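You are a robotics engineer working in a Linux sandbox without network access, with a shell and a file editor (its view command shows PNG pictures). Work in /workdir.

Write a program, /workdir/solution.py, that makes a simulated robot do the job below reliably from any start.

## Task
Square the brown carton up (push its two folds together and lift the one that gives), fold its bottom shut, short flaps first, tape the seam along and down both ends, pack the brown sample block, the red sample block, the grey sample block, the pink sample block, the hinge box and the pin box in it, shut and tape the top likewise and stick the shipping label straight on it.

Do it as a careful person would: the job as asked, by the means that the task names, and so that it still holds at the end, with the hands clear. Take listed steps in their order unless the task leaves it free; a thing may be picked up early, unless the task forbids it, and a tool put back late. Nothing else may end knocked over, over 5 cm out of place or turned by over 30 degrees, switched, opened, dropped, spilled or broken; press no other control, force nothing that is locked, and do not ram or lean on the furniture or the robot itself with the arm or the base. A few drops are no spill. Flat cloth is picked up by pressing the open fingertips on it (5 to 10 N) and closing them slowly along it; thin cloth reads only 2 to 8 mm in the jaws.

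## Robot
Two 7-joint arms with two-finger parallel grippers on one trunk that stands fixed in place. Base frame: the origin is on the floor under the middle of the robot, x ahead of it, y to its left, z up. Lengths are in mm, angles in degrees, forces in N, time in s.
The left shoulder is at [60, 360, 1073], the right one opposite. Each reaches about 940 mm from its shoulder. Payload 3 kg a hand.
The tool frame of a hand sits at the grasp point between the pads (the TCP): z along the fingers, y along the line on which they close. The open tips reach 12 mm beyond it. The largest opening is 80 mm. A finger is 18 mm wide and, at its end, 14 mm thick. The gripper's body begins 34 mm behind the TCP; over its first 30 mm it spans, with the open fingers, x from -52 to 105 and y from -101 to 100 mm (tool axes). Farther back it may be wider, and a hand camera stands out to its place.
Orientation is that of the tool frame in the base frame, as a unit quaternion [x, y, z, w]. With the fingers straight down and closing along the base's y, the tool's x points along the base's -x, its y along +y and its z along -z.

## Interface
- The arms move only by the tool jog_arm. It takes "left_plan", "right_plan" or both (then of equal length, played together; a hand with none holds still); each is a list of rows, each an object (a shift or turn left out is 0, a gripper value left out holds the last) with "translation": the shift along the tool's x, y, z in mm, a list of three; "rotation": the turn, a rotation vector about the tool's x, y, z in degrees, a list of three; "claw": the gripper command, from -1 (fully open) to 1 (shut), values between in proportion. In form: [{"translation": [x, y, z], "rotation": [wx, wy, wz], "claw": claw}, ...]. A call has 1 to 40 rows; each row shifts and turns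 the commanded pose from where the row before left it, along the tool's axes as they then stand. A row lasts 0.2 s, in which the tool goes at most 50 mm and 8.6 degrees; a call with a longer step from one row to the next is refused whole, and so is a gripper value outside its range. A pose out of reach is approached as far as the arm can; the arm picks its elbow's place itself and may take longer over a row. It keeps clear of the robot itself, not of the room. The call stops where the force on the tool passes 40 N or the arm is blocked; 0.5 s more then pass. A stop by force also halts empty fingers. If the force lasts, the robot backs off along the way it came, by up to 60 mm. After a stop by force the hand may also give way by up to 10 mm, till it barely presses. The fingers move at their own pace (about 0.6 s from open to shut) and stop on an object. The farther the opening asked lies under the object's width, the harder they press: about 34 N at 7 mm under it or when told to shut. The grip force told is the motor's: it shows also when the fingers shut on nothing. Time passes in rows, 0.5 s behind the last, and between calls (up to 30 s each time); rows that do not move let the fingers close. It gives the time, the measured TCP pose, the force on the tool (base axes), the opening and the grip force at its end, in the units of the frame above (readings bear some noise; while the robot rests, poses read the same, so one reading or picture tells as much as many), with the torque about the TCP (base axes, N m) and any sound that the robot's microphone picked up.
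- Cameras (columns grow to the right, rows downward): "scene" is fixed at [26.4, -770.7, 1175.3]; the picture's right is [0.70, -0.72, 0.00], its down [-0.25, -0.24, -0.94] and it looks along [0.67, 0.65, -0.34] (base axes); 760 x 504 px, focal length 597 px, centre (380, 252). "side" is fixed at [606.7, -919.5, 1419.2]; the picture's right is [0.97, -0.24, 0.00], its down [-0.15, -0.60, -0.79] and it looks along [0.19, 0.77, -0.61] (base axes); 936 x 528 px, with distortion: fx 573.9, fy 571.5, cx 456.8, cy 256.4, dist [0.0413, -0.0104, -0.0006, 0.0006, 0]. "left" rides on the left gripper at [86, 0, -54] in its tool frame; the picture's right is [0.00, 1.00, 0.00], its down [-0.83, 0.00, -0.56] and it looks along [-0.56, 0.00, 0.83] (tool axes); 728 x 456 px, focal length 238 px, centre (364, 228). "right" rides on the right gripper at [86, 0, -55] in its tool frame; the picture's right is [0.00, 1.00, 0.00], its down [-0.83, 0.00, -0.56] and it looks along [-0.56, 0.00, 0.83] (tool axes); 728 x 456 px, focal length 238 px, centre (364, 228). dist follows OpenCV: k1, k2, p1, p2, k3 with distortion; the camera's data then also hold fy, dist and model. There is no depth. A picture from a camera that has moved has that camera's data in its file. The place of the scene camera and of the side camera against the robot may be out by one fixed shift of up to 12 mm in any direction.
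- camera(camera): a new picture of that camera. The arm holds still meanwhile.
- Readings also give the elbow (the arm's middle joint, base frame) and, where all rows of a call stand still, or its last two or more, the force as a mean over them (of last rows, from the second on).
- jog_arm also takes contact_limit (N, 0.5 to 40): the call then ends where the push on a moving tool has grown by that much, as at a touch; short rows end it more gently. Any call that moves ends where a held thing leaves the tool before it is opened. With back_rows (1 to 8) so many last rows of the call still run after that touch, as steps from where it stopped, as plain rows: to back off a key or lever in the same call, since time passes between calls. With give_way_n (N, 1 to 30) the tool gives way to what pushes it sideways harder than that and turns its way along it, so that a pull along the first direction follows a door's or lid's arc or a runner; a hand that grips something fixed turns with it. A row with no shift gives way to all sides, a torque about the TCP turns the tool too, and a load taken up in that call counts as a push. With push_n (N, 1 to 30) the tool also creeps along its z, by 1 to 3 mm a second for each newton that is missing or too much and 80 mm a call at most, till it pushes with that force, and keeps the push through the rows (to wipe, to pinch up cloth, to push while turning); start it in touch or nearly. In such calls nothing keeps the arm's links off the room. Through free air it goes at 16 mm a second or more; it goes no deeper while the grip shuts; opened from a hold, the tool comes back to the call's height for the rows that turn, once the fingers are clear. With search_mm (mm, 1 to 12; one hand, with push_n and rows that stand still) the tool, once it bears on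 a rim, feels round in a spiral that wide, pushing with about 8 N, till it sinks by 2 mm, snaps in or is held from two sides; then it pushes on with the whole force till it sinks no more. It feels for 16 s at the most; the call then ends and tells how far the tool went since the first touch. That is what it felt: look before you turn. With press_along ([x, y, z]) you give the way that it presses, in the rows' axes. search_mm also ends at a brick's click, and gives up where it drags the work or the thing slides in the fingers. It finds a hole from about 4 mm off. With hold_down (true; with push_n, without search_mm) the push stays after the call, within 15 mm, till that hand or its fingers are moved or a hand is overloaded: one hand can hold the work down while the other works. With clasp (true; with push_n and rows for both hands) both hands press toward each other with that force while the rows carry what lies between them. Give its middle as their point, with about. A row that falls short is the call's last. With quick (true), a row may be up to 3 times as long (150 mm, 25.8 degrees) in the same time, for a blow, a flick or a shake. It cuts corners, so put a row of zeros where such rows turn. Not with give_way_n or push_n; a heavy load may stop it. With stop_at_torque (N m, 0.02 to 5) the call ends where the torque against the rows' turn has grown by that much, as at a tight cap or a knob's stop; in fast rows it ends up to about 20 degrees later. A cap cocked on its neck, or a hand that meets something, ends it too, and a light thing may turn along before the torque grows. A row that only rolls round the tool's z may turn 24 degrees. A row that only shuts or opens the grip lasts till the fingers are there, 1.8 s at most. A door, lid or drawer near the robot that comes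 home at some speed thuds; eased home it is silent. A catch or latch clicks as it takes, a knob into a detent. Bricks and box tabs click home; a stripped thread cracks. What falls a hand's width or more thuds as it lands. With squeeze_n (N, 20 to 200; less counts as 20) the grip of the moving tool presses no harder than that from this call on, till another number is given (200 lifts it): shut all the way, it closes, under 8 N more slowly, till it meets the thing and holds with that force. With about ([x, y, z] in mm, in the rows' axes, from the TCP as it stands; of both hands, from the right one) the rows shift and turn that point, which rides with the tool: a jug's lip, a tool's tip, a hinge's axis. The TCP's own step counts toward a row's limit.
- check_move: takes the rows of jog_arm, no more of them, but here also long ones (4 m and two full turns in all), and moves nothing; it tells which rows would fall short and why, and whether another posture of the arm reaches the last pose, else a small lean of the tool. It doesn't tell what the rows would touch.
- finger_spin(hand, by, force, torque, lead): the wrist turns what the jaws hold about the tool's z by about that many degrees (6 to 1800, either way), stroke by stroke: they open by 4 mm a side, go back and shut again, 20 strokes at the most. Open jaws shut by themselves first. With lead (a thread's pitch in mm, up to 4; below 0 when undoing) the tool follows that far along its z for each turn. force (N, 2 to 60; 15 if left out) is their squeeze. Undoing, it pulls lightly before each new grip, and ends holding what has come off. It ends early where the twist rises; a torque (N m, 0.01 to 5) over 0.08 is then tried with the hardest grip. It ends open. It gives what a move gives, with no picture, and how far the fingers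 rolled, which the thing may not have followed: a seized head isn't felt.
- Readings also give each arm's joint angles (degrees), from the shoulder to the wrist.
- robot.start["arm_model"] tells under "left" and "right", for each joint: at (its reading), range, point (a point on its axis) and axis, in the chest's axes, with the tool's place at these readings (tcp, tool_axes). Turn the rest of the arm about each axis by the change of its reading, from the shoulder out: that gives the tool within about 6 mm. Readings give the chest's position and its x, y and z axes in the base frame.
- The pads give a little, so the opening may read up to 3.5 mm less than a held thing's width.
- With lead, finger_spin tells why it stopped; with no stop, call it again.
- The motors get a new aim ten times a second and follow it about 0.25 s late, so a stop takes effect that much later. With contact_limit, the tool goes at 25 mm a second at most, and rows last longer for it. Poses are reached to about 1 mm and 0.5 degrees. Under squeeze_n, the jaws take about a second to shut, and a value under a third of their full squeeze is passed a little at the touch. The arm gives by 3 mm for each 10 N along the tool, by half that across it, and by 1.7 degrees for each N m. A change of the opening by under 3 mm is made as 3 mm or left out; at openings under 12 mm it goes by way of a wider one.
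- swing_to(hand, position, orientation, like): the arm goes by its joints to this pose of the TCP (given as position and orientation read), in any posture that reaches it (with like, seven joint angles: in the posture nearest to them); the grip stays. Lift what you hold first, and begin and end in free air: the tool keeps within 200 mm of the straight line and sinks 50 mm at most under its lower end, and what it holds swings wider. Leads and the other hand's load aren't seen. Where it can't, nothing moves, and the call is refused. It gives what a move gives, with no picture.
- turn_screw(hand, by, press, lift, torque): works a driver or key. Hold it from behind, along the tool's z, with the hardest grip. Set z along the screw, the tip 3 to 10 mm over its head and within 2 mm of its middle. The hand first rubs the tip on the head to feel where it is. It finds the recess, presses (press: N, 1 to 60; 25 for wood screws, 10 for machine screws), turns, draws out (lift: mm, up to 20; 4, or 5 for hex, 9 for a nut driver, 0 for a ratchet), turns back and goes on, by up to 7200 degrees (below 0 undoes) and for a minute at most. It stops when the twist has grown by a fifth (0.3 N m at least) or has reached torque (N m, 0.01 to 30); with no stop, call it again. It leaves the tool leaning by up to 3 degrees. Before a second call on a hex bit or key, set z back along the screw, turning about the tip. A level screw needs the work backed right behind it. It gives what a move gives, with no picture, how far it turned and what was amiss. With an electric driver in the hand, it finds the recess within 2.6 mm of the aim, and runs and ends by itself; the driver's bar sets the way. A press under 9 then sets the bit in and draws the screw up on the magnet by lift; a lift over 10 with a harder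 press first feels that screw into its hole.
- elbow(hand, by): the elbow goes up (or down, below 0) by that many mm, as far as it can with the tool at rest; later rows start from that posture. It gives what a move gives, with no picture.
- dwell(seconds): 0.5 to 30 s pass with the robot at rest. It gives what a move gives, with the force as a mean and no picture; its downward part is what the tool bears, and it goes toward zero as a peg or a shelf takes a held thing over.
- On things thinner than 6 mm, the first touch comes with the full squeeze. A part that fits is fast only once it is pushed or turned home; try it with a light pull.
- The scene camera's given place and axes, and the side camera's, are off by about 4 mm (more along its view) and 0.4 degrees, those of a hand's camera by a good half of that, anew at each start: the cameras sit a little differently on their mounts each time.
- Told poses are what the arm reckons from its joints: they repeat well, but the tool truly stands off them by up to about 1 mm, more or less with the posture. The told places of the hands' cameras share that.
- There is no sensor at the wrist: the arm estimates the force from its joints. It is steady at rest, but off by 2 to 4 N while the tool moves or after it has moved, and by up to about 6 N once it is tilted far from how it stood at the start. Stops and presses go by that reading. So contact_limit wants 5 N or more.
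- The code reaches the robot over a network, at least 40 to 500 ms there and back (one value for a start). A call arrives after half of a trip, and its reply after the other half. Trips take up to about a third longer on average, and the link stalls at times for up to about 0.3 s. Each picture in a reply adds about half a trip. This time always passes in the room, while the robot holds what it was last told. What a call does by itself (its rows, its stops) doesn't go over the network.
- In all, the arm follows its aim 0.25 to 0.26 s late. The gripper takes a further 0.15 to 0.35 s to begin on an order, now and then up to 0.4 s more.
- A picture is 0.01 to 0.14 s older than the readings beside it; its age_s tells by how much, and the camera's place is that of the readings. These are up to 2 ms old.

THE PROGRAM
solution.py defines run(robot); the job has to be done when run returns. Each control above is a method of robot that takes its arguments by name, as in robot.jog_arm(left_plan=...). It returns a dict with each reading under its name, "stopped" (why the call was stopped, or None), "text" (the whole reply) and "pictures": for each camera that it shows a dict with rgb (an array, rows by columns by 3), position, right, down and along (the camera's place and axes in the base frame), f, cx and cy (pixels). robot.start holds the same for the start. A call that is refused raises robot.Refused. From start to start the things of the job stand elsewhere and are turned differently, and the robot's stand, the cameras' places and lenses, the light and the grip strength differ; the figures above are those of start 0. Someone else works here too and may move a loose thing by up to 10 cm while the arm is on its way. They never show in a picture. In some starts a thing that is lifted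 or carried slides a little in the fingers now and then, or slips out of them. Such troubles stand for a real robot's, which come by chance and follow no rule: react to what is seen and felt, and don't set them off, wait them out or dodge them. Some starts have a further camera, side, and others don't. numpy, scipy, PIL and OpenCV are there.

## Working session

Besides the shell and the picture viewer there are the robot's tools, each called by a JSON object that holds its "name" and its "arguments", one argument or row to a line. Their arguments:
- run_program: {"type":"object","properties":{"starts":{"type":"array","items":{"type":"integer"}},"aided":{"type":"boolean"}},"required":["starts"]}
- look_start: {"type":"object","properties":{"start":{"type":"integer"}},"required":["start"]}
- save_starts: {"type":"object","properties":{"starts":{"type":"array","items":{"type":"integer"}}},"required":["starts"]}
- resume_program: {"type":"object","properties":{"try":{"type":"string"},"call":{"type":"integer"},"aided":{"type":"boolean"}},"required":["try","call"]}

Start 0 reads:
clock: 0.0
left_position: [663.5, 215.9, 1060.2]
left_orientation: [0.0, 1.0, 0.0, 0.0]
left_ft_force: [0.0, 0.0, 0.0]
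left_ft_torque: [0.0, 0.0, 0.0]
left_opening: 80.1
left_grip_force: 0.0
left_joint angles: [8.9, 13.0, 4.9, 103.2, -1.2, 63.8, 14.2]
left_elbow: [207.9, 329.9, 1362.1]
right_position: [470.4, -217.5, 997.8]
right_orientation: [-0.002, 1.0, 0.0, 0.001]
right_ft_force: [0.0, 0.0, 0.0]
right_ft_torque: [0.0, 0.0, 0.0]
right_opening: 80.1
right_grip_force: 0.0
right_joint angles: [10.3, -13.9, 8.9, 145.6, 2.8, 48.0, 16.9]
right_elbow: [60.9, -347.0, 1399.0]
chest position: [-0.1, -0.0, 1072.9]
chest axes: [[1.0, 0.0, 0.0], [0.0, 1.0, 0.0], [0.0, 0.0, 1.0]]
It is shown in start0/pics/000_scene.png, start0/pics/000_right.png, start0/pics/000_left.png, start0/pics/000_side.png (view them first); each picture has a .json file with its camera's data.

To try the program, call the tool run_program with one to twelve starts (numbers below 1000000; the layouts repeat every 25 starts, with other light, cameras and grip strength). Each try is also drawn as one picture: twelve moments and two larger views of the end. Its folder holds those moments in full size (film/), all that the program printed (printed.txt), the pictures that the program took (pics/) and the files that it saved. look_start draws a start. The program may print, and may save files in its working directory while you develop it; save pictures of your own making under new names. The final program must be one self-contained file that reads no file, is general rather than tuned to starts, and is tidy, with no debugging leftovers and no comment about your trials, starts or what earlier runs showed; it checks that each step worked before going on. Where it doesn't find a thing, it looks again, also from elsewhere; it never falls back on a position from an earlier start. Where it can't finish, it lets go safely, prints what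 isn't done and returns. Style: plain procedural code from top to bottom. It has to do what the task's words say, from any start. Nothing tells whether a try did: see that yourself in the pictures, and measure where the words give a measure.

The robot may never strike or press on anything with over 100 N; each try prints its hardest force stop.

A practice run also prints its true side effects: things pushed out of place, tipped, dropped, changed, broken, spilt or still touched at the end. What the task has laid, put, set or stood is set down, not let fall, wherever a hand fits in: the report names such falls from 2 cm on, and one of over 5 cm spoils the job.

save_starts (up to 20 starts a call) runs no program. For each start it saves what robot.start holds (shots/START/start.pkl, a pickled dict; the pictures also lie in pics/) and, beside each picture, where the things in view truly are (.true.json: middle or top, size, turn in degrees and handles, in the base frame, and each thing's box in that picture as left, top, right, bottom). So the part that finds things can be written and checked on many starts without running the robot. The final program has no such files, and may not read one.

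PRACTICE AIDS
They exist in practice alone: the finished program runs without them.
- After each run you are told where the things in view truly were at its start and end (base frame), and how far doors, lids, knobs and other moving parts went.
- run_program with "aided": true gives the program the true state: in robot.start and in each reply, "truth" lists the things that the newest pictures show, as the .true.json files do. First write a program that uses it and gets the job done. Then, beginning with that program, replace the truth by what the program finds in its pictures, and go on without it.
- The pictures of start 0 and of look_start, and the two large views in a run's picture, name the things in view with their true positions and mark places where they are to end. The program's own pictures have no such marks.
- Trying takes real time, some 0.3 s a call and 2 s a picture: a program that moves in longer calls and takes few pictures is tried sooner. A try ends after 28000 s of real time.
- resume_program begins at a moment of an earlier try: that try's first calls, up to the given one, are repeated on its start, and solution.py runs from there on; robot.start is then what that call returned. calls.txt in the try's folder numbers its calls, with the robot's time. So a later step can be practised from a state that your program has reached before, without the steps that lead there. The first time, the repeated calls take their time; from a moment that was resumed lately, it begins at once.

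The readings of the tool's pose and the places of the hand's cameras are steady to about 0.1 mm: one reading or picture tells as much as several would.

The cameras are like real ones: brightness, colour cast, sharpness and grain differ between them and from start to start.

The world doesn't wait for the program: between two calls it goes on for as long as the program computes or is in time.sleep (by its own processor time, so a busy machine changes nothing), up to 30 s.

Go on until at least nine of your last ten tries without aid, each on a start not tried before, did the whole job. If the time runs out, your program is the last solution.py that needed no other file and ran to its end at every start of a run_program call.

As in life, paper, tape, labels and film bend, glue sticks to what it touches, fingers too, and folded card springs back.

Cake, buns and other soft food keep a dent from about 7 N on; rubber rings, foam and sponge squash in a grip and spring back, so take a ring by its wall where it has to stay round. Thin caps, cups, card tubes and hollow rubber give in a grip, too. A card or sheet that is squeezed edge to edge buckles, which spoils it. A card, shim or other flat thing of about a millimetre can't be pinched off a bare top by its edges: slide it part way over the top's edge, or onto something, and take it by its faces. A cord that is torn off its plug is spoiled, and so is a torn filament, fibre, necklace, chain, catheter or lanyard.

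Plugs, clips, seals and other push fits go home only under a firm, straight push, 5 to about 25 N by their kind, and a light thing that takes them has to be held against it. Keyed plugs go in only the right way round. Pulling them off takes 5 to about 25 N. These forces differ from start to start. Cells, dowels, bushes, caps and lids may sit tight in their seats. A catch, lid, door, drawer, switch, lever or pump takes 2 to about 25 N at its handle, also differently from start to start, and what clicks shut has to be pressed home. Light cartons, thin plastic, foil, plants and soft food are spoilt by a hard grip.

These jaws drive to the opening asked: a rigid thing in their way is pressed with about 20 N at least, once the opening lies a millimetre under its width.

```bash
cd /workdir; ls -laR . | head -50; nproc; free -g; python3 -V
```

```text
.:
total 16
drwxr-xr-x  4 agent agent 4096 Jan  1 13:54 .
drwxr-xr-x 22 root  root  4096 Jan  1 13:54 ..
drwxr-xr-x  2 agent agent 4096 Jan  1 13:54 pics
drwxr-xr-x  3 agent agent 4096 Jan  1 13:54 start0

./pics:
total 8
drwxr-xr-x 2 agent agent 4096 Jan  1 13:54 .
drwxr-xr-x 4 agent agent 4096 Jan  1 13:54 ..

./start0:
total 12
drwxr-xr-x 3 agent agent 4096 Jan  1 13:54 .
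drwxr-xr-x 4 agent agent 4096 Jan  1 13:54 ..
drwxr-xr-x 2 agent agent 4096 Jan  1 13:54 pics

./start0/pics:
total 1988
drwxr-xr-x 2 agent agent   4096 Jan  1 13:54 .
drwxr-xr-x 3 agent agent   4096 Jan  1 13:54 ..
-rw-r--r-- 1 agent agent    193 Jan  1  1970 000_left.json
-rw-r--r-- 1 agent agent 362430 Jan  1  1970 000_left.png
-rw-r--r-- 1 agent agent    194 Jan  1  1970 000_right.json
-rw-r--r-- 1 agent agent 353379 Jan  1  1970 000_right.png
-rw-r--r-- 1 agent agent    196 Jan  1  1970 000_scene.json
-rw-r--r-- 1 agent agent 538331 Jan  1  1970 000_scene.png
-rw-r--r-- 1 agent agent    275 Jan  1  1970 000_side.json
-rw-r--r-- 1 agent agent 746202 Jan  1  1970 000_side.png
2
               total        used        free      shared  buff/cache   available
Mem:               3           0           3           0           0           3
Swap:              0           0           0
Python 3.13.15
```

View /workdir/start0/pics/000_scene.png

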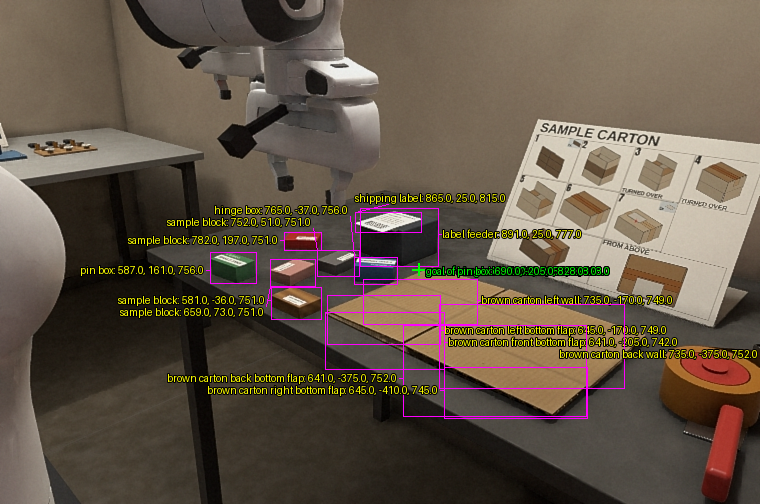

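View /workdir/start0/pics/000_side.png

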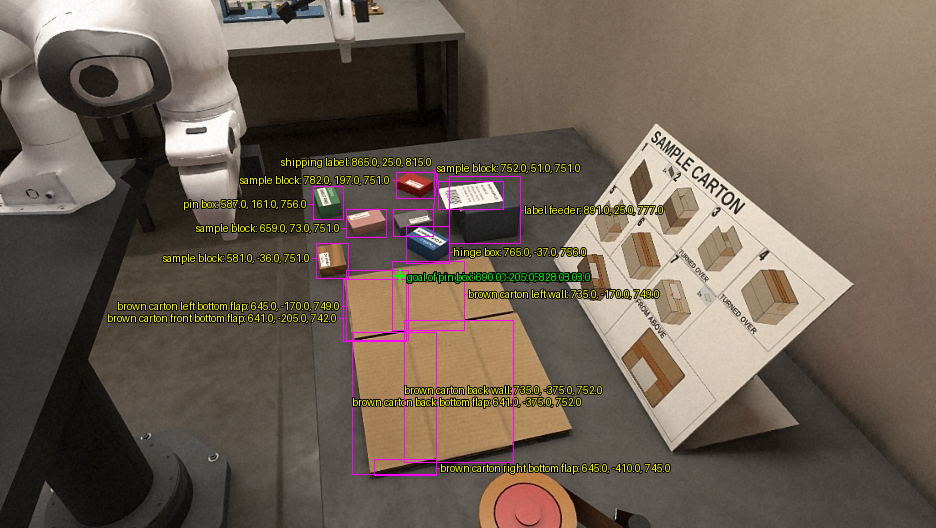

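View /workdir/start0/pics/000_left.png

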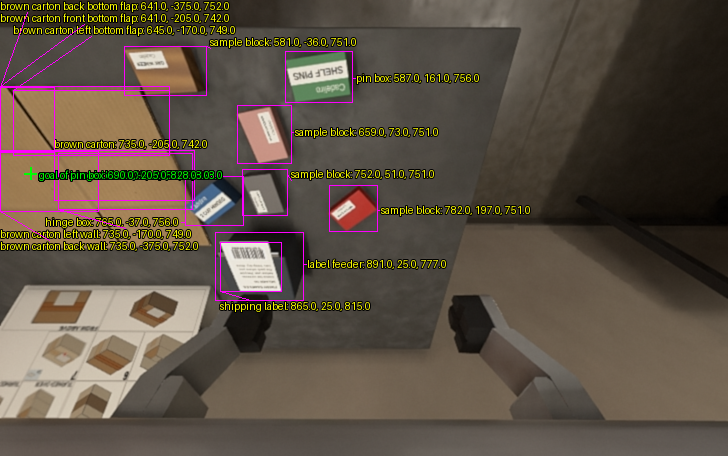

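View /workdir/start0/pics/000_right.png

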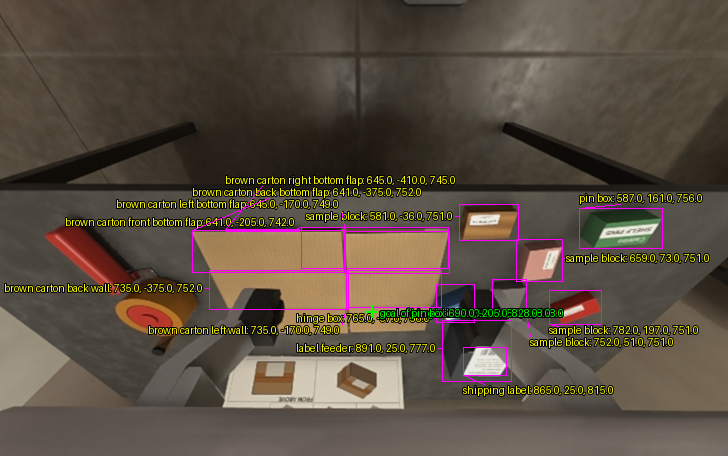

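{"name": "save_starts", "arguments": {
  "starts": [0,1,2,3,4,5,6,7,8,9,10,11,12,13,14,15,16,17,18,19]
}}

```text
shots/0: start.pkl, pics/000_scene.true.json, pics/000_right.true.json, pics/000_left.true.json, pics/000_side.true.json
shots/1: start.pkl, pics/000_scene.true.json, pics/000_right.true.json, pics/000_left.true.json, pics/000_side.true.json
shots/2: start.pkl, pics/000_scene.true.json, pics/000_right.true.json, pics/000_left.true.json, pics/000_side.true.json
shots/3: start.pkl, pics/000_scene.true.json, pics/000_right.true.json, pics/000_left.true.json, pics/000_side.true.json
shots/4: start.pkl, pics/000_scene.true.json, pics/000_right.true.json, pics/000_left.true.json, pics/000_side.true.json
shots/5: start.pkl, pics/000_scene.true.json, pics/000_right.true.json, pics/000_left.true.json, pics/000_side.true.json
shots/6: start.pkl, pics/000_scene.true.json, pics/000_right.true.json, pics/000_left.true.json, pics/000_side.true.json
shots/7: start.pkl, pics/000_scene.true.json, pics/000_right.true.json, pics/000_left.true.json, pics/000_side.true.json
shots/8: start.pkl, pics/000_scene.true.json, pics/000_right.true.json, pics/000_left.true.json, pics/000_side.true.json
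shots/9: start.pkl, pics/000_scene.true.json, pics/000_right.true.json, pics/000_left.true.json, pics/000_side.true.json
shots/10: start.pkl, pics/000_scene.true.json, pics/000_right.true.json, pics/000_left.true.json, pics/000_side.true.json
shots/11: start.pkl, pics/000_scene.true.json, pics/000_right.true.json, pics/000_left.true.json, pics/000_side.true.json
shots/12: start.pkl, pics/000_scene.true.json, pics/000_right.true.json, pics/000_left.true.json, pics/000_side.true.json
shots/13: start.pkl, pics/000_scene.true.json, pics/000_right.true.json, pics/000_left.true.json, pics/000_side.true.json
shots/14: start.pkl, pics/000_scene.true.json, pics/000_right.true.json, pics/000_left.true.json, pics/000_side.true.json
shots/15: start.pkl, pics/000_scene.true.json, pics/000_right.true.json, pics/000_left.true.json, pics/000_side.true.json
shots/16: start.pkl, pics/000_scene.true.json, pics/000_right.true.json, pics/000_left.true.json, pics/000_side.true.json
shots/17: start.pkl, pics/000_scene.true.json, pics/000_right.true.json, pics/000_left.true.json, pics/000_side.true.json
shots/18: start.pkl, pics/000_scene.true.json, pics/000_right.true.json, pics/000_left.true.json, pics/000_side.true.json
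shots/19: start.pkl, pics/000_scene.true.json, pics/000_right.true.json, pics/000_left.true.json, pics/000_side.true.json
```

```bash
cd /workdir; cat start0/pics/*.json; python3 -c "import cv2, scipy, numpy; print(cv2.__version__, scipy.__version__, numpy.__version__)"; pip list 2>/dev/null | head -40
```

```text
{"position": [577.6, 216.2, 1114.3], "right": [0.0001, 1.0, -0.0023], "down": [0.8275, 0.0012, 0.5614], "along": [0.5614, -0.002, -0.8275], "f": 237.5, "cx": 364.0, "cy": 228.0, "age_s": 0.028}{"position": [385.1, -218.6, 1051.7], "right": [-0.0031, 1.0, -0.0025], "down": [0.8264, 0.004, 0.563], "along": [0.5631, -0.0002, -0.8264], "f": 237.5, "cx": 364.0, "cy": 228.0, "age_s": 0.038}{"position": [26.4, -770.7, 1175.3], "right": [0.6974, -0.7167, 0.0], "down": [-0.2462, -0.2396, -0.9391], "along": [0.6731, 0.6549, -0.3436], "f": 597.4, "cx": 380.0, "cy": 252.0, "age_s": 0.016}{"position": [606.7, -919.5, 1419.2], "right": [0.9705, -0.2412, 0.0], "down": [-0.1481, -0.5958, -0.7894], "along": [0.1904, 0.766, -0.6139], "f": 573.9, "cx": 456.8, "cy": 256.4, "fy": 571.5, "dist": [0.0413, -0.0104, -0.0006, 0.0006, 0], "model": "radial", "age_s": 0.035}4.12.0 1.16.1 2.3.5
```

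```bash
cd /workdir; ls shots/0 shots/0/pics; cat shots/0/pics/000_side.true.json; echo; python3 -c "
import pickle
s=pickle.load(open('shots/0/start.pkl','rb'))
for k,v in s.items():
    if k=='pictures':
        for n,p in v.items(): print(n,{a:(b if a!='rgb' else b.shape) for a,b in p.items()})
    else: print(k,v)
"
```

```text
shots/0:
pics
start.pkl

shots/0/pics:
000_left.json
000_left.png
000_left.true.json
000_right.json
000_right.png
000_right.true.json
000_scene.json
000_scene.png
000_scene.true.json
000_side.json
000_side.png
000_side.true.json
{"time_s": 0.0, "things": [{"name": "brown carton", "centre": [735.0, -205.0, 742.0], "size": [240.0, 101.0, 4.0], "yaw": -90.0, "tilt": 0, "foot_top_z": [740.0, 743.0]}, {"name": "sample block", "centre": [581.0, -36.0, 751.0], "size": [70.0, 48.0, 22.0], "yaw": -87.0, "tilt": 0, "foot_top_z": [740.0, 762.0], "box": [316, 243, 348, 278]}, {"name": "brown carton inside", "top": [690.0, -205.0, 828.0], "size": [228.0, 158.0], "yaw": -90.0}, {"name": "sample block", "centre": [782.0, 197.0, 751.0], "size": [70.0, 48.0, 22.0], "yaw": -50.0, "tilt": 0, "foot_top_z": [740.0, 762.0], "box": [396, 172, 434, 198]}, {"name": "sample block", "centre": [752.0, 51.0, 751.0], "size": [70.0, 48.0, 22.0], "yaw": 7.0, "tilt": 0, "foot_top_z": [740.0, 762.0], "box": [393, 209, 433, 236]}, {"name": "sample block", "centre": [659.0, 73.0, 751.0], "size": [70.0, 48.0, 22.0], "yaw": -170.0, "tilt": 0, "foot_top_z": [740.0, 762.0], "box": [346, 209, 386, 237]}, {"name": "hinge box", "centre": [765.0, -37.0, 756.0], "size": [72.0, 45.0, 32.0], "yaw": 125.0, "tilt": 0, "foot_top_z": [740.0, 772.0], "box": [406, 226, 449, 263]}, {"name": "pin box", "centre": [587.0, 161.0, 756.0], "size": [72.0, 45.0, 32.0], "yaw": -83.0, "tilt": 0, "foot_top_z":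 [740.0, 772.0], "box": [313, 186, 343, 219]}, {"name": "shipping label", "centre": [865.0, 25.0, 815.0], "size": [76.0, 114.0, 0.0], "yaw": -90.0, "tilt": 0, "foot_top_z": [814.0, 816.0], "box": [438, 181, 503, 209]}, {"name": "brown carton left bottom flap", "centre": [645.0, -170.0, 749.0], "handles": [[610.0, -197.0, 750.0]], "moves": "turns", "axis": [0.0, -1.0, 0.03], "pivot": [688.0, -170.0, 749.0], "now": 0.0, "shut_open": [90.0, 0.0], "box": [346, 270, 408, 340]}, {"name": "brown carton front bottom flap", "centre": [641.0, -205.0, 742.0], "handles": [[606.0, -166.0, 742.0]], "moves": "turns", "axis": [0.0, 1.0, 0.0], "pivot": [684.0, -205.0, 742.0], "now": 0.0, "shut_open": [90.0, 0.0], "box": [343, 279, 406, 341]}, {"name": "brown carton back bottom flap", "centre": [641.0, -375.0, 752.0], "handles": [[606.0, -414.0, 752.0]], "moves": "turns", "axis": [0.0, -1.0, 0.0], "pivot": [684.0, -375.0, 752.0], "now": 0.0, "shut_open": [90.0, 0.0], "box": [352, 332, 436, 474]}, {"name": "brown carton right bottom flap", "centre": [645.0, -410.0, 745.0], "handles": [[610.0, -383.0, 744.0]], "moves": "turns", "axis": [0.0, 1.0, -0.03], "pivot": [688.0, -410.0, 745.0], "now": -0.0, "shut_open": [90.0, 0.0], "box": [374, 459, 436, 475]}, {"name": "brown carton left wall", "centre": [735.0, -170.0, 749.0], "moves": "turns", "axis": [-1.0, 0.0, 0.0], "pivot": [735.0, -255.0, 750.0], "now": 2.0, "shut_open": [90.0, 0.0], "box": [392, 261, 464, 330]}, {"name": "brown carton back wall", "centre": [735.0, -375.0, 752.0], "moves": "turns", "axis": [-1.0, 0.0, 0.0], "pivot": [735.0, -495.0, 750.0], "now": 178.0, "shut_open": [90.0, 0.0], "box": [404, 320, 513, 462]}, {"name": "label feeder", "centre": [891.0, 25.0, 777.0], "size": [120.0, 118.0, 75.0], "yaw": -90.0, "tilt": 0, "foot_top_z":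 [740.0, 815.0], "box": [449, 176, 520, 243]}]}
stopped None
text clock: 0.0
left_position: [663.5, 215.9, 1060.2]
left_orientation: [0.0, 1.0, 0.0, 0.0]
left_ft_force: [0.0, 0.0, 0.0]
left_ft_torque: [0.0, 0.0, 0.0]
left_opening: 80.1
left_grip_force: 0.0
left_joint angles: [8.9, 13.0, 4.9, 103.2, -1.2, 63.8, 14.2]
left_elbow: [207.9, 329.9, 1362.1]
right_position: [470.4, -217.5, 997.8]
right_orientation: [-0.002, 1.0, 0.0, 0.001]
right_ft_force: [0.0, 0.0, 0.0]
right_ft_torque: [0.0, 0.0, 0.0]
right_opening: 80.1
right_grip_force: 0.0
right_joint angles: [10.3, -13.9, 8.9, 145.6, 2.8, 48.0, 16.9]
right_elbow: [60.9, -347.0, 1399.0]
chest position: [-0.1, -0.0, 1072.9]
chest axes: [[1.0, 0.0, 0.0], [0.0, 1.0, 0.0], [0.0, 0.0, 1.0]]
clock 0.0
left_position [663.5, 215.9, 1060.2]
left_orientation [0.0, 1.0, 0.0, 0.0]
left_ft_force [0.0, 0.0, 0.0]
left_ft_torque [0.0, 0.0, 0.0]
left_opening 80.1
left_grip_force 0.0
left_joint angles [8.9, 13.0, 4.9, 103.2, -1.2, 63.8, 14.2]
left_elbow [207.9, 329.9, 1362.1]
right_position [470.4, -217.5, 997.8]
right_orientation [-0.002, 1.0, 0.0, 0.001]
right_ft_force [0.0, 0.0, 0.0]
right_ft_torque [0.0, 0.0, 0.0]
right_opening 80.1
right_grip_force 0.0
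right_joint angles [10.3, -13.9, 8.9, 145.6, 2.8, 48.0, 16.9]
right_elbow [60.9, -347.0, 1399.0]
chest position [-0.1, -0.0, 1072.9]
chest axes [[1.0, 0.0, 0.0], [0.0, 1.0, 0.0], [0.0, 0.0, 1.0]]
scene {'position': array([  26.4, -770.7, 1175.3]), 'right': array([ 0.6974, -0.7167,  0.    ]), 'down': array([-0.2462, -0.2396, -0.9391]), 'along': array([ 0.6731,  0.6549, -0.3436]), 'f': 597.4, 'cx': 380.0, 'cy': 252.0, 'age_s': 0.016, 'rgb': (504, 760, 3)}
right {'position': array([ 385.1, -218.6, 1051.7]), 'right': array([-0.0031,  1.    , -0.0025]), 'down': array([0.8264, 0.004 , 0.563 ]), 'along': array([ 5.631e-01, -2.000e-04, -8.264e-01]), 'f': 237.5, 'cx': 364.0, 'cy': 228.0, 'age_s': 0.038, 'rgb': (456, 728, 3)}
left {'position': array([ 577.6,  216.2, 1114.3]), 'right': array([ 1.0e-04,  1.0e+00, -2.3e-03]), 'down': array([0.8275, 0.0012, 0.5614]), 'along': array([ 0.5614, -0.002 , -0.8275]), 'f': 237.5, 'cx': 364.0, 'cy': 228.0, 'age_s': 0.028, 'rgb': (456, 728, 3)}
side {'position': array([ 606.7, -919.5, 1419.2]), 'right': array([ 0.9705, -0.2412,  0.    ]), 'down': array([-0.1481, -0.5958, -0.7894]), 'along': array([ 0.1904,  0.766 , -0.6139]), 'f': 573.9, 'cx': 456.8, 'cy': 256.4, 'fy': 571.5, 'dist': array([ 0.0413, -0.0104, -0.0006,  0.0006,  0.    ]), 'model': 'radial', 'age_s': 0.035, 'rgb': (528, 936, 3)}
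arm_model {'left': {'at': [8.94, 13.04, 4.87, 103.16, -1.23, 63.83, 14.23], 'range': [[-164.0, 164.0], [-99.0, 99.0], [-164.0, 164.0], [6.0, 174.0], [-164.0, 164.0], [-33.0, 179.0], [-209.0, 119.0]], 'point': [[60.0, 360.0, 0.0], [60.0, 360.0, 0.0], [130.4, 348.9, 307.9], [208.4, 329.5, 289.3], [578.2, 237.6, 194.1], [578.2, 237.6, 194.1], [663.6, 215.9, 87.2]], 'axis': [[0.0, 0.0, -1.0], [0.1555, 0.9878, 0.0], [-0.2228, 0.0351, -0.9742], [0.2367, 0.9714, -0.0192], [-0.8701, 0.2207, 0.4407], [0.2459, 0.9693, 0.0001], [-0.0004, 0.0, 1.0]], 'slides': [False, False, False, False, False, False, False], 'tcp': [663.6, 215.9, -12.8], 'tool_axes': [[-1.0, 0.0002, -0.0004], [0.0002, 1.0, 0.0], [0.0004, 0.0, -1.0]]}, 'right': {'at': [10.27, -13.92, 8.89, 145.63, 2.8, 48.05, 16.85], 'range': [[-164.0, 164.0], [-99.0, 99.0], [-164.0, 164.0], [6.0, 174.0], [-164.0, 164.0], [-33.0, 179.0], [-209.0, 119.0]], 'point': [[60.0, -360.0, 0.0], [60.0, -360.0, 0.0], [-14.8, -373.6, 306.7], [60.8, -346.9, 326.3], [385.7, -243.3, 131.6], [385.7, -243.3, 131.6], [470.1, -217.5, 24.8]], 'axis': [[0.0, 0.0, 1.0], [-0.1783, 0.984, 0.0], [-0.2367, -0.0429, 0.9706], [-0.3237, 0.9454, -0.0372], [0.7126, 0.2178, -0.667], [-0.293, 0.9561, -0.0008], [0.0022, -0.0002, -1.0]], 'slides': [False, False, False, False, False, False, False], 'tcp': [470.3, -217.5, -75.2], 'tool_axes': [[-1.0, -0.0032, -0.0022], [-0.0032, 1.0, -0.0002], [0.0022, -0.0002, -1.0]]}}
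```

{"name": "save_starts", "arguments": {
  "starts": [20,21,22,23,24,25,26,27,28,29]
}}

```text
shots/20: start.pkl, pics/000_scene.true.json, pics/000_right.true.json, pics/000_left.true.json, pics/000_side.true.json
shots/21: start.pkl, pics/000_scene.true.json, pics/000_right.true.json, pics/000_left.true.json, pics/000_side.true.json
shots/22: start.pkl, pics/000_scene.true.json, pics/000_right.true.json, pics/000_left.true.json, pics/000_side.true.json
shots/23: start.pkl, pics/000_scene.true.json, pics/000_right.true.json, pics/000_left.true.json, pics/000_side.true.json
shots/24: start.pkl, pics/000_scene.true.json, pics/000_right.true.json, pics/000_left.true.json, pics/000_side.true.json
shots/25: start.pkl, pics/000_scene.true.json, pics/000_right.true.json, pics/000_left.true.json, pics/000_side.true.json
shots/26: start.pkl, pics/000_scene.true.json, pics/000_right.true.json, pics/000_left.true.json, pics/000_side.true.json
shots/27: start.pkl, pics/000_scene.true.json, pics/000_right.true.json, pics/000_left.true.json, pics/000_side.true.json
shots/28: start.pkl, pics/000_scene.true.json, pics/000_right.true.json, pics/000_left.true.json, pics/000_side.true.json
shots/29: start.pkl, pics/000_scene.true.json, pics/000_right.true.json, pics/000_left.true.json, pics/000_side.true.json
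```

```bash
cd /workdir; mkdir -p tmp; python3 -c "
import pickle, json, glob, cv2, numpy as np
for i in range(30):
    s=pickle.load(open(f'shots/{i}/start.pkl','rb'))
    th={}
    for f in glob.glob(f'shots/{i}/pics/*.true.json'):
        for t in json.load(open(f))['things']:
            th[(t['name'],tuple(t.get('centre',t.get('top'))))]=t
    print('---',i,list(s['pictures']),s['left_position'],s['right_position'],s['chest position'],s['chest axes'][0])
    for (n,c),t in sorted(th.items()):
        if 'flap' in n or 'wall' in n: continue
        print('   ',n,c,t.get('size'),t.get('yaw'))
" | head -150
```

```text
--- 0 ['scene', 'right', 'left', 'side'] [663.5, 215.9, 1060.2] [470.4, -217.5, 997.8] [-0.1, -0.0, 1072.9] [1.0, 0.0, 0.0]
    brown carton (735.0, -205.0, 742.0) [240.0, 101.0, 4.0] -90.0
    brown carton inside (690.0, -205.0, 828.0) [228.0, 158.0] -90.0
    hinge box (765.0, -37.0, 756.0) [72.0, 45.0, 32.0] 125.0
    label feeder (891.0, 25.0, 777.0) [120.0, 118.0, 75.0] -90.0
    pin box (587.0, 161.0, 756.0) [72.0, 45.0, 32.0] -83.0
    sample block (581.0, -36.0, 751.0) [70.0, 48.0, 22.0] -87.0
    sample block (659.0, 73.0, 751.0) [70.0, 48.0, 22.0] -170.0
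    sample block (752.0, 51.0, 751.0) [70.0, 48.0, 22.0] 7.0
    sample block (782.0, 197.0, 751.0) [70.0, 48.0, 22.0] -50.0
    shipping label (865.0, 25.0, 815.0) [76.0, 114.0, 0.0] -90.0
--- 1 ['scene', 'right', 'left', 'side'] [407.0, 53.6, 1083.4] [416.8, -326.6, 1064.3] [0.1, 0.0, 1073.0] [1.0, -0.0004, 0.0]
    brown carton (727.0, -328.0, 742.0) [240.0, 101.0, 4.0] -88.0
    brown carton inside (682.0, -329.0, 828.0) [228.0, 158.0] -88.0
    hinge box (778.0, 61.0, 756.0) [72.0, 45.0, 32.0] -68.0
    pin box (634.0, -6.0, 756.0) [72.0, 45.0, 32.0] -92.0
    sample block (571.0, -135.0, 751.0) [70.0, 48.0, 22.0] -106.0
    sample block (627.0, 151.0, 751.0) [70.0, 48.0, 22.0] -64.0
    sample block (658.0, -111.0, 751.0) [70.0, 48.0, 22.0] -88.0
    sample block (770.0, -91.0, 751.0) [70.0, 48.0, 22.0] -147.0
    shipping label (891.0, -122.0, 815.0) [76.0, 114.0, 0.0] -64.0
--- 2 ['scene', 'right', 'left', 'side'] [598.8, 225.4, 980.6] [627.2, -310.7, 985.2] [0.1, 0.1, 1072.9] [1.0, 0.0, 0.0]
    brown carton (735.0, -205.0, 742.0) [240.0, 101.0, 4.0] -90.0
    brown carton inside (690.0, -205.0, 828.0) [228.0, 158.0] -90.0
    hinge box (773.0, 30.0, 756.0) [72.0, 45.0, 32.0] -86.0
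    pin box (847.0, 160.0, 756.0) [72.0, 45.0, 32.0] 83.0
    sample block (592.0, 147.0, 751.0) [70.0, 48.0, 22.0] 164.0
    sample block (654.0, 75.0, 751.0) [70.0, 48.0, 22.0] 2.0
    sample block (670.0, -5.0, 751.0) [70.0, 48.0, 22.0] -103.0
    sample block (708.0, 196.0, 751.0) [70.0, 48.0, 22.0] 53.0
    shipping label (865.0, 25.0, 815.0) [76.0, 114.0, 0.0] -90.0
--- 3 ['scene', 'right', 'left', 'side'] [619.5, 218.0, 1074.9] [622.6, -290.6, 1076.3] [0.0, 0.0, 1073.0] [1.0, -0.0004, 0.0]
    brown carton (646.0, -241.0, 742.0) [240.0, 101.0, 4.0] -88.0
    brown carton inside (601.0, -242.0, 828.0) [228.0, 158.0] -88.0
    hinge box (763.0, 37.0, 756.0) [72.0, 45.0, 32.0] -74.0
    pin box (858.0, 188.0, 756.0) [72.0, 45.0, 32.0] -88.0
    sample block (588.0, -49.0, 751.0) [70.0, 48.0, 22.0] 135.0
    sample block (599.0, 64.0, 751.0) [70.0, 48.0, 22.0] -178.0
    sample block (676.0, -16.0, 751.0) [70.0, 48.0, 22.0] -92.0
    sample block (706.0, 227.0, 751.0) [70.0, 48.0, 22.0] -18.0
    shipping label (855.0, 0.0, 815.0) [76.0, 114.0, 0.0] -100.0
--- 4 ['scene', 'right', 'left', 'side'] [481.0, 207.3, 989.5] [571.9, -321.4, 1017.9] [0.1, -0.0, 1073.0] [1.0, -0.0004, 0.0]
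    brown carton (735.0, -205.0, 742.0) [240.0, 101.0, 4.0] -90.0
    brown carton inside (690.0, -205.0, 828.0) [228.0, 158.0] -90.0
    hinge box (761.0, -5.0, 756.0) [72.0, 45.0, 32.0] -88.0
    pin box (730.0, 184.0, 756.0) [72.0, 45.0, 32.0] 19.0
    sample block (601.0, -5.0, 751.0) [70.0, 48.0, 22.0] -87.0
    sample block (601.0, 100.0, 751.0) [70.0, 48.0, 22.0] -92.0
    sample block (681.0, -5.0, 751.0) [70.0, 48.0, 22.0] -93.0
    sample block (681.0, 100.0, 751.0) [70.0, 48.0, 22.0] -88.0
    shipping label (865.0, 25.0, 815.0) [76.0, 114.0, 0.0] -90.0
--- 5 ['scene', 'right', 'left', 'side'] [625.5, 274.9, 997.1] [639.5, -216.0, 1035.3] [-0.1, 0.3, 1073.0] [1.0, -0.0004, 0.0]
    brown carton (737.0, -156.0, 742.0) [240.0, 101.0, 4.0] -99.0
    brown carton inside (693.0, -149.0, 828.0) [228.0, 158.0] -99.0
    hinge box (737.0, 92.0, 756.0) [72.0, 45.0, 32.0] 106.0
    pin box (665.0, 251.0, 756.0) [72.0, 45.0, 32.0] -68.0
    sample block (572.0, 218.0, 751.0) [70.0, 48.0, 22.0] 78.0
    sample block (624.0, 94.0, 751.0) [70.0, 48.0, 22.0] -86.0
    sample block (748.0, 270.0, 751.0) [70.0, 48.0, 22.0] 76.0
    sample block (877.0, 221.0, 751.0) [70.0, 48.0, 22.0] -134.0
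    shipping label (907.0, 81.0, 815.0) [76.0, 114.0, 0.0] -111.0
--- 6 ['scene', 'right', 'left', 'side'] [480.0, 195.4, 1019.6] [519.6, -210.0, 1000.8] [0.1, -0.0, 1073.0] [1.0, -0.0004, 0.0]
    brown carton (709.0, -138.0, 742.0) [240.0, 101.0, 4.0] -91.0
    brown carton inside (665.0, -137.0, 828.0) [228.0, 158.0] -91.0
    hinge box (776.0, 91.0, 756.0) [72.0, 45.0, 32.0] -72.0
    pin box (764.0, 193.0, 756.0) [72.0, 45.0, 32.0] 126.0
    sample block (591.0, 50.0, 751.0) [70.0, 48.0, 22.0] 172.0
    sample block (595.0, 133.0, 751.0) [70.0, 48.0, 22.0] 22.0
    sample block (683.0, 146.0, 751.0) [70.0, 48.0, 22.0] -80.0
    sample block (685.0, 45.0, 751.0) [70.0, 48.0, 22.0] -105.0
    shipping label (869.0, 68.0, 815.0) [76.0, 114.0, 0.0] -99.0
--- 7 ['scene', 'right', 'left', 'side'] [410.3, 592.1, 1083.3] [520.7, -266.4, 976.0] [-0.0, 0.0, 1073.1] [1.0, -0.0004, 0.0]
    brown carton (770.0, -285.0, 742.0) [240.0, 101.0, 4.0] -89.0
    brown carton inside (725.0, -285.0, 828.0) [228.0, 158.0] -89.0
    hinge box (761.0, -55.0, 756.0) [72.0, 45.0, 32.0] -88.0
    pin box (773.0, 62.0, 756.0) [72.0, 45.0, 32.0] 3.0
    sample block (601.0, 50.0, 751.0) [70.0, 48.0, 22.0] -92.0
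    sample block (647.0, -75.0, 751.0) [70.0, 48.0, 22.0] -15.0
    sample block (680.0, 137.0, 751.0) [70.0, 48.0, 22.0] 162.0
    sample block (681.0, 50.0, 751.0) [70.0, 48.0, 22.0] -88.0
    shipping label (865.0, -25.0, 815.0) [76.0, 114.0, 0.0] -90.0
--- 8 ['scene', 'right', 'left', 'side'] [601.0, 181.3, 1082.6] [499.8, -335.8, 1045.4] [0.0, -0.1, 1073.0] [1.0, 0.0, 0.0]
    brown carton (727.0, -297.0, 742.0) [240.0, 101.0, 4.0] -92.0
    brown carton inside (682.0, -295.0, 828.0) [228.0, 158.0] -92.0
    hinge box (798.0, -74.0, 756.0) [72.0, 45.0, 32.0] 89.0
    pin box (680.0, 74.0, 756.0) [72.0, 45.0, 32.0] -77.0
    sample block (598.0, -53.0, 751.0) [70.0, 48.0, 22.0] -88.0
    sample block (674.0, 201.0, 751.0) [70.0, 48.0, 22.0] -114.0
    sample block (701.0, -95.0, 751.0) [70.0, 48.0, 22.0] -61.0
    sample block (842.0, 110.0, 751.0) [70.0, 48.0, 22.0] 63.0
    shipping label (895.0, -65.0, 815.0) [76.0, 114.0, 0.0] -109.0
--- 9 ['scene', 'right', 'left', 'side'] [623.4, 299.8, 1063.4] [484.5, -275.8, 1069.8] [0.0, 0.1, 1073.1] [1.0, 0.0, 0.0]
    brown carton (669.0, -239.0, 742.0) [240.0, 101.0, 4.0] -89.0
    brown carton inside (625.0, -240.0, 828.0) [228.0, 158.0] -89.0
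    hinge box (788.0, 137.0, 756.0) [72.0, 45.0, 32.0] -86.0
    pin box (796.0, 236.0, 756.0) [72.0, 45.0, 32.0] -71.0
    sample block (603.0, -41.0, 751.0) [70.0, 48.0, 22.0] -126.0
    sample block (604.0, 65.0, 751.0) [70.0, 48.0, 22.0] 149.0
    sample block (712.0, 172.0, 751.0) [70.0, 48.0, 22.0] 90.0
    sample block (741.0, 5.0, 751.0) [70.0, 48.0, 22.0] 126.0
    shipping label (879.0, -8.0, 815.0) [76.0, 114.0, 0.0] -107.0
--- 10 ['scene', 'right', 'left', 'side'] [475.2, 217.9, 981.3] [613.1, -168.0, 1003.1] [0.2, -0.2, 1072.8] [1.0, -0.0004, 0.0]
    brown carton (711.0, -150.0, 742.0) [240.0, 101.0, 4.0] -84.0
    brown carton inside (667.0, -155.0, 828.0) [228.0, 158.0] -84.0
    hinge box (751.0, 130.0, 756.0) [72.0, 45.0, 32.0] -81.0
    pin box (870.0, 239.0, 756.0) [72.0, 45.0, 32.0] 147.0
    sample block (588.0, 148.0, 751.0) [70.0, 48.0, 22.0] 8.0
    sample block (611.0, 264.0, 751.0) [70.0, 48.0, 22.0] -4.0
    sample block (619.0, 32.0, 751.0) [70.0, 48.0, 22.0] -85.0
    sample block (708.0, 277.0, 751.0) [70.0, 48.0, 22.0] 64.0
    shipping label (844.0, 101.0, 815.0) [76.0, 114.0, 0.0] -100.0
--- 11 ['scene', 'right', 'left', 'side'] [563.0, 239.9, 1022.9] [579.6, -359.8, 1062.0] [0.0, 0.0, 1073.0] [1.0, -0.0004, 0.0]
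    brown carton (698.0, -242.0, 742.0) [240.0, 101.0, 4.0] -94.0
    brown carton inside (654.0, -239.0, 828.0) [228.0, 158.0] -94.0
    hinge box (756.0, 192.0, 756.0) [72.0, 45.0, 32.0] 46.0
    pin box (742.0, 61.0, 756.0) [72.0, 45.0, 32.0] 81.0
    sample block (594.0, -72.0, 751.0) [70.0, 48.0, 22.0] 7.0
    sample block (621.0, 48.0, 751.0) [70.0, 48.0, 22.0] 137.0
    sample block (757.0, -39.0, 751.0) [70.0, 48.0, 22.0] -97.0
    sample block (876.0, 83.0, 751.0) [70.0, 48.0, 22.0] 92.0
    shipping label (880.0, -65.0, 815.0) [76.0, 114.0, 0.0] -112.0
--- 12 ['scene', 'right', 'left', 'side'] [656.7, 181.5, 994.0] [495.5, -343.7, 1068.5] [0.1, 0.1, 1072.9] [1.0, 0.0, 0.0]
    brown carton (730.0, -267.0, 742.0) [240.0, 101.0, 4.0] -72.0
    brown carton inside (688.0, -281.0, 828.0) [228.0, 158.0] -72.0
    hinge box (765.0, -39.0, 756.0) [72.0, 45.0, 32.0] -92.0
    label feeder (886.0, -21.0, 777.0) [120.0, 118.0, 75.0] -106.0
    pin box (783.0, 129.0, 756.0) [72.0, 45.0, 32.0] -101.0
    sample block (575.0, -89.0, 751.0) [70.0, 48.0, 22.0] 75.0
    sample block (606.0, 88.0, 751.0) [70.0, 48.0, 22.0] 0.0
    sample block (625.0, 175.0, 751.0) [70.0, 48.0, 22.0] 117.0
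    sample block (667.0, -13.0, 751.0) [70.0, 48.0, 22.0] -14.0
    shipping label (861.0, -14.0, 815.0) [76.0, 114.0, 0.0] -106.0
--- 13 ['scene', 'right', 'left', 'side'] [519.4, 243.7, 1051.1] [629.6, -231.0, 1082.2] [0.1, 0.0, 1072.9] [1.0, -0.0004, 0.0]
    brown carton (740.0, -123.0, 742.0) [240.0, 101.0, 4.0] -90.0
    brown carton inside (695.0, -123.0, 828.0) [228.0, 158.0] -90.0
    hinge box (667.0, 296.0, 756.0) [72.0, 45.0, 32.0] 96.0
    pin box (731.0, 179.0, 756.0) [72.0, 45.0, 32.0] -153.0
    sample block (591.0, 262.0, 751.0) [70.0, 48.0, 22.0] 110.0
    sample block (619.0, 150.0, 751.0) [70.0, 48.0, 22.0] -170.0
    sample block (670.0, 77.0, 751.0) [70.0, 48.0, 22.0] -177.0
    sample block (785.0, 60.0, 751.0) [70.0, 48.0, 22.0] 94.0
    shipping label (913.0, 89.0, 815.0) [76.0, 114.0, 0.0] -109.0
--- 14 ['scene', 'right', 'left', 'side'] [657.4, 226.6, 983.2] [555.5, -284.0, 1082.1] [0.1, -0.1, 1073.0] [1.0, 0.0, 0.0]
    brown carton (735.0, -205.0, 742.0) [240.0, 101.0, 4.0] -90.0
    brown carton inside (690.0, -205.0, 828.0) [228.0, 158.0] -90.0
    hinge box (889.0, 128.0, 756.0) [72.0, 45.0, 32.0] 14.0
    label feeder (891.0, 25.0, 777.0) [120.0, 118.0, 75.0] -90.0
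    pin box (772.0, 51.0, 756.0) [72.0, 45.0, 32.0] -3.0
    sample block (628.0, 195.0, 751.0) [70.0, 48.0, 22.0] -164.0
    sample block (632.0, -15.0, 751.0) [70.0, 48.0, 22.0] 78.0Exception ignored on flushing sys.stdout:
BrokenPipeError: [Errno 32] Broken pipe
```

```bash
cd /workdir; python3 -c "
import pickle, json, glob, cv2, numpy as np
s=pickle.load(open(f'shots/0/start.pkl','rb'))
im=s['pictures']['scene']['rgb'][100:340,470:760]
cv2.imwrite('tmp/a.png',cv2.resize(im,None,fx=5,fy=5,interpolation=cv2.INTER_CUBIC)[:,:,::-1])
ims=[]
for i in range(12):
    s=pickle.load(open(f'shots/{i}/start.pkl','rb'))
    ims.append(cv2.resize(s['pictures']['side']['rgb'],(624,352)))
cv2.imwrite('tmp/b.png',np.vstack([np.hstack(ims[i:i+3]) for i in range(0,12,3)])[:,:,::-1])
"
```

```text
(no output)
```

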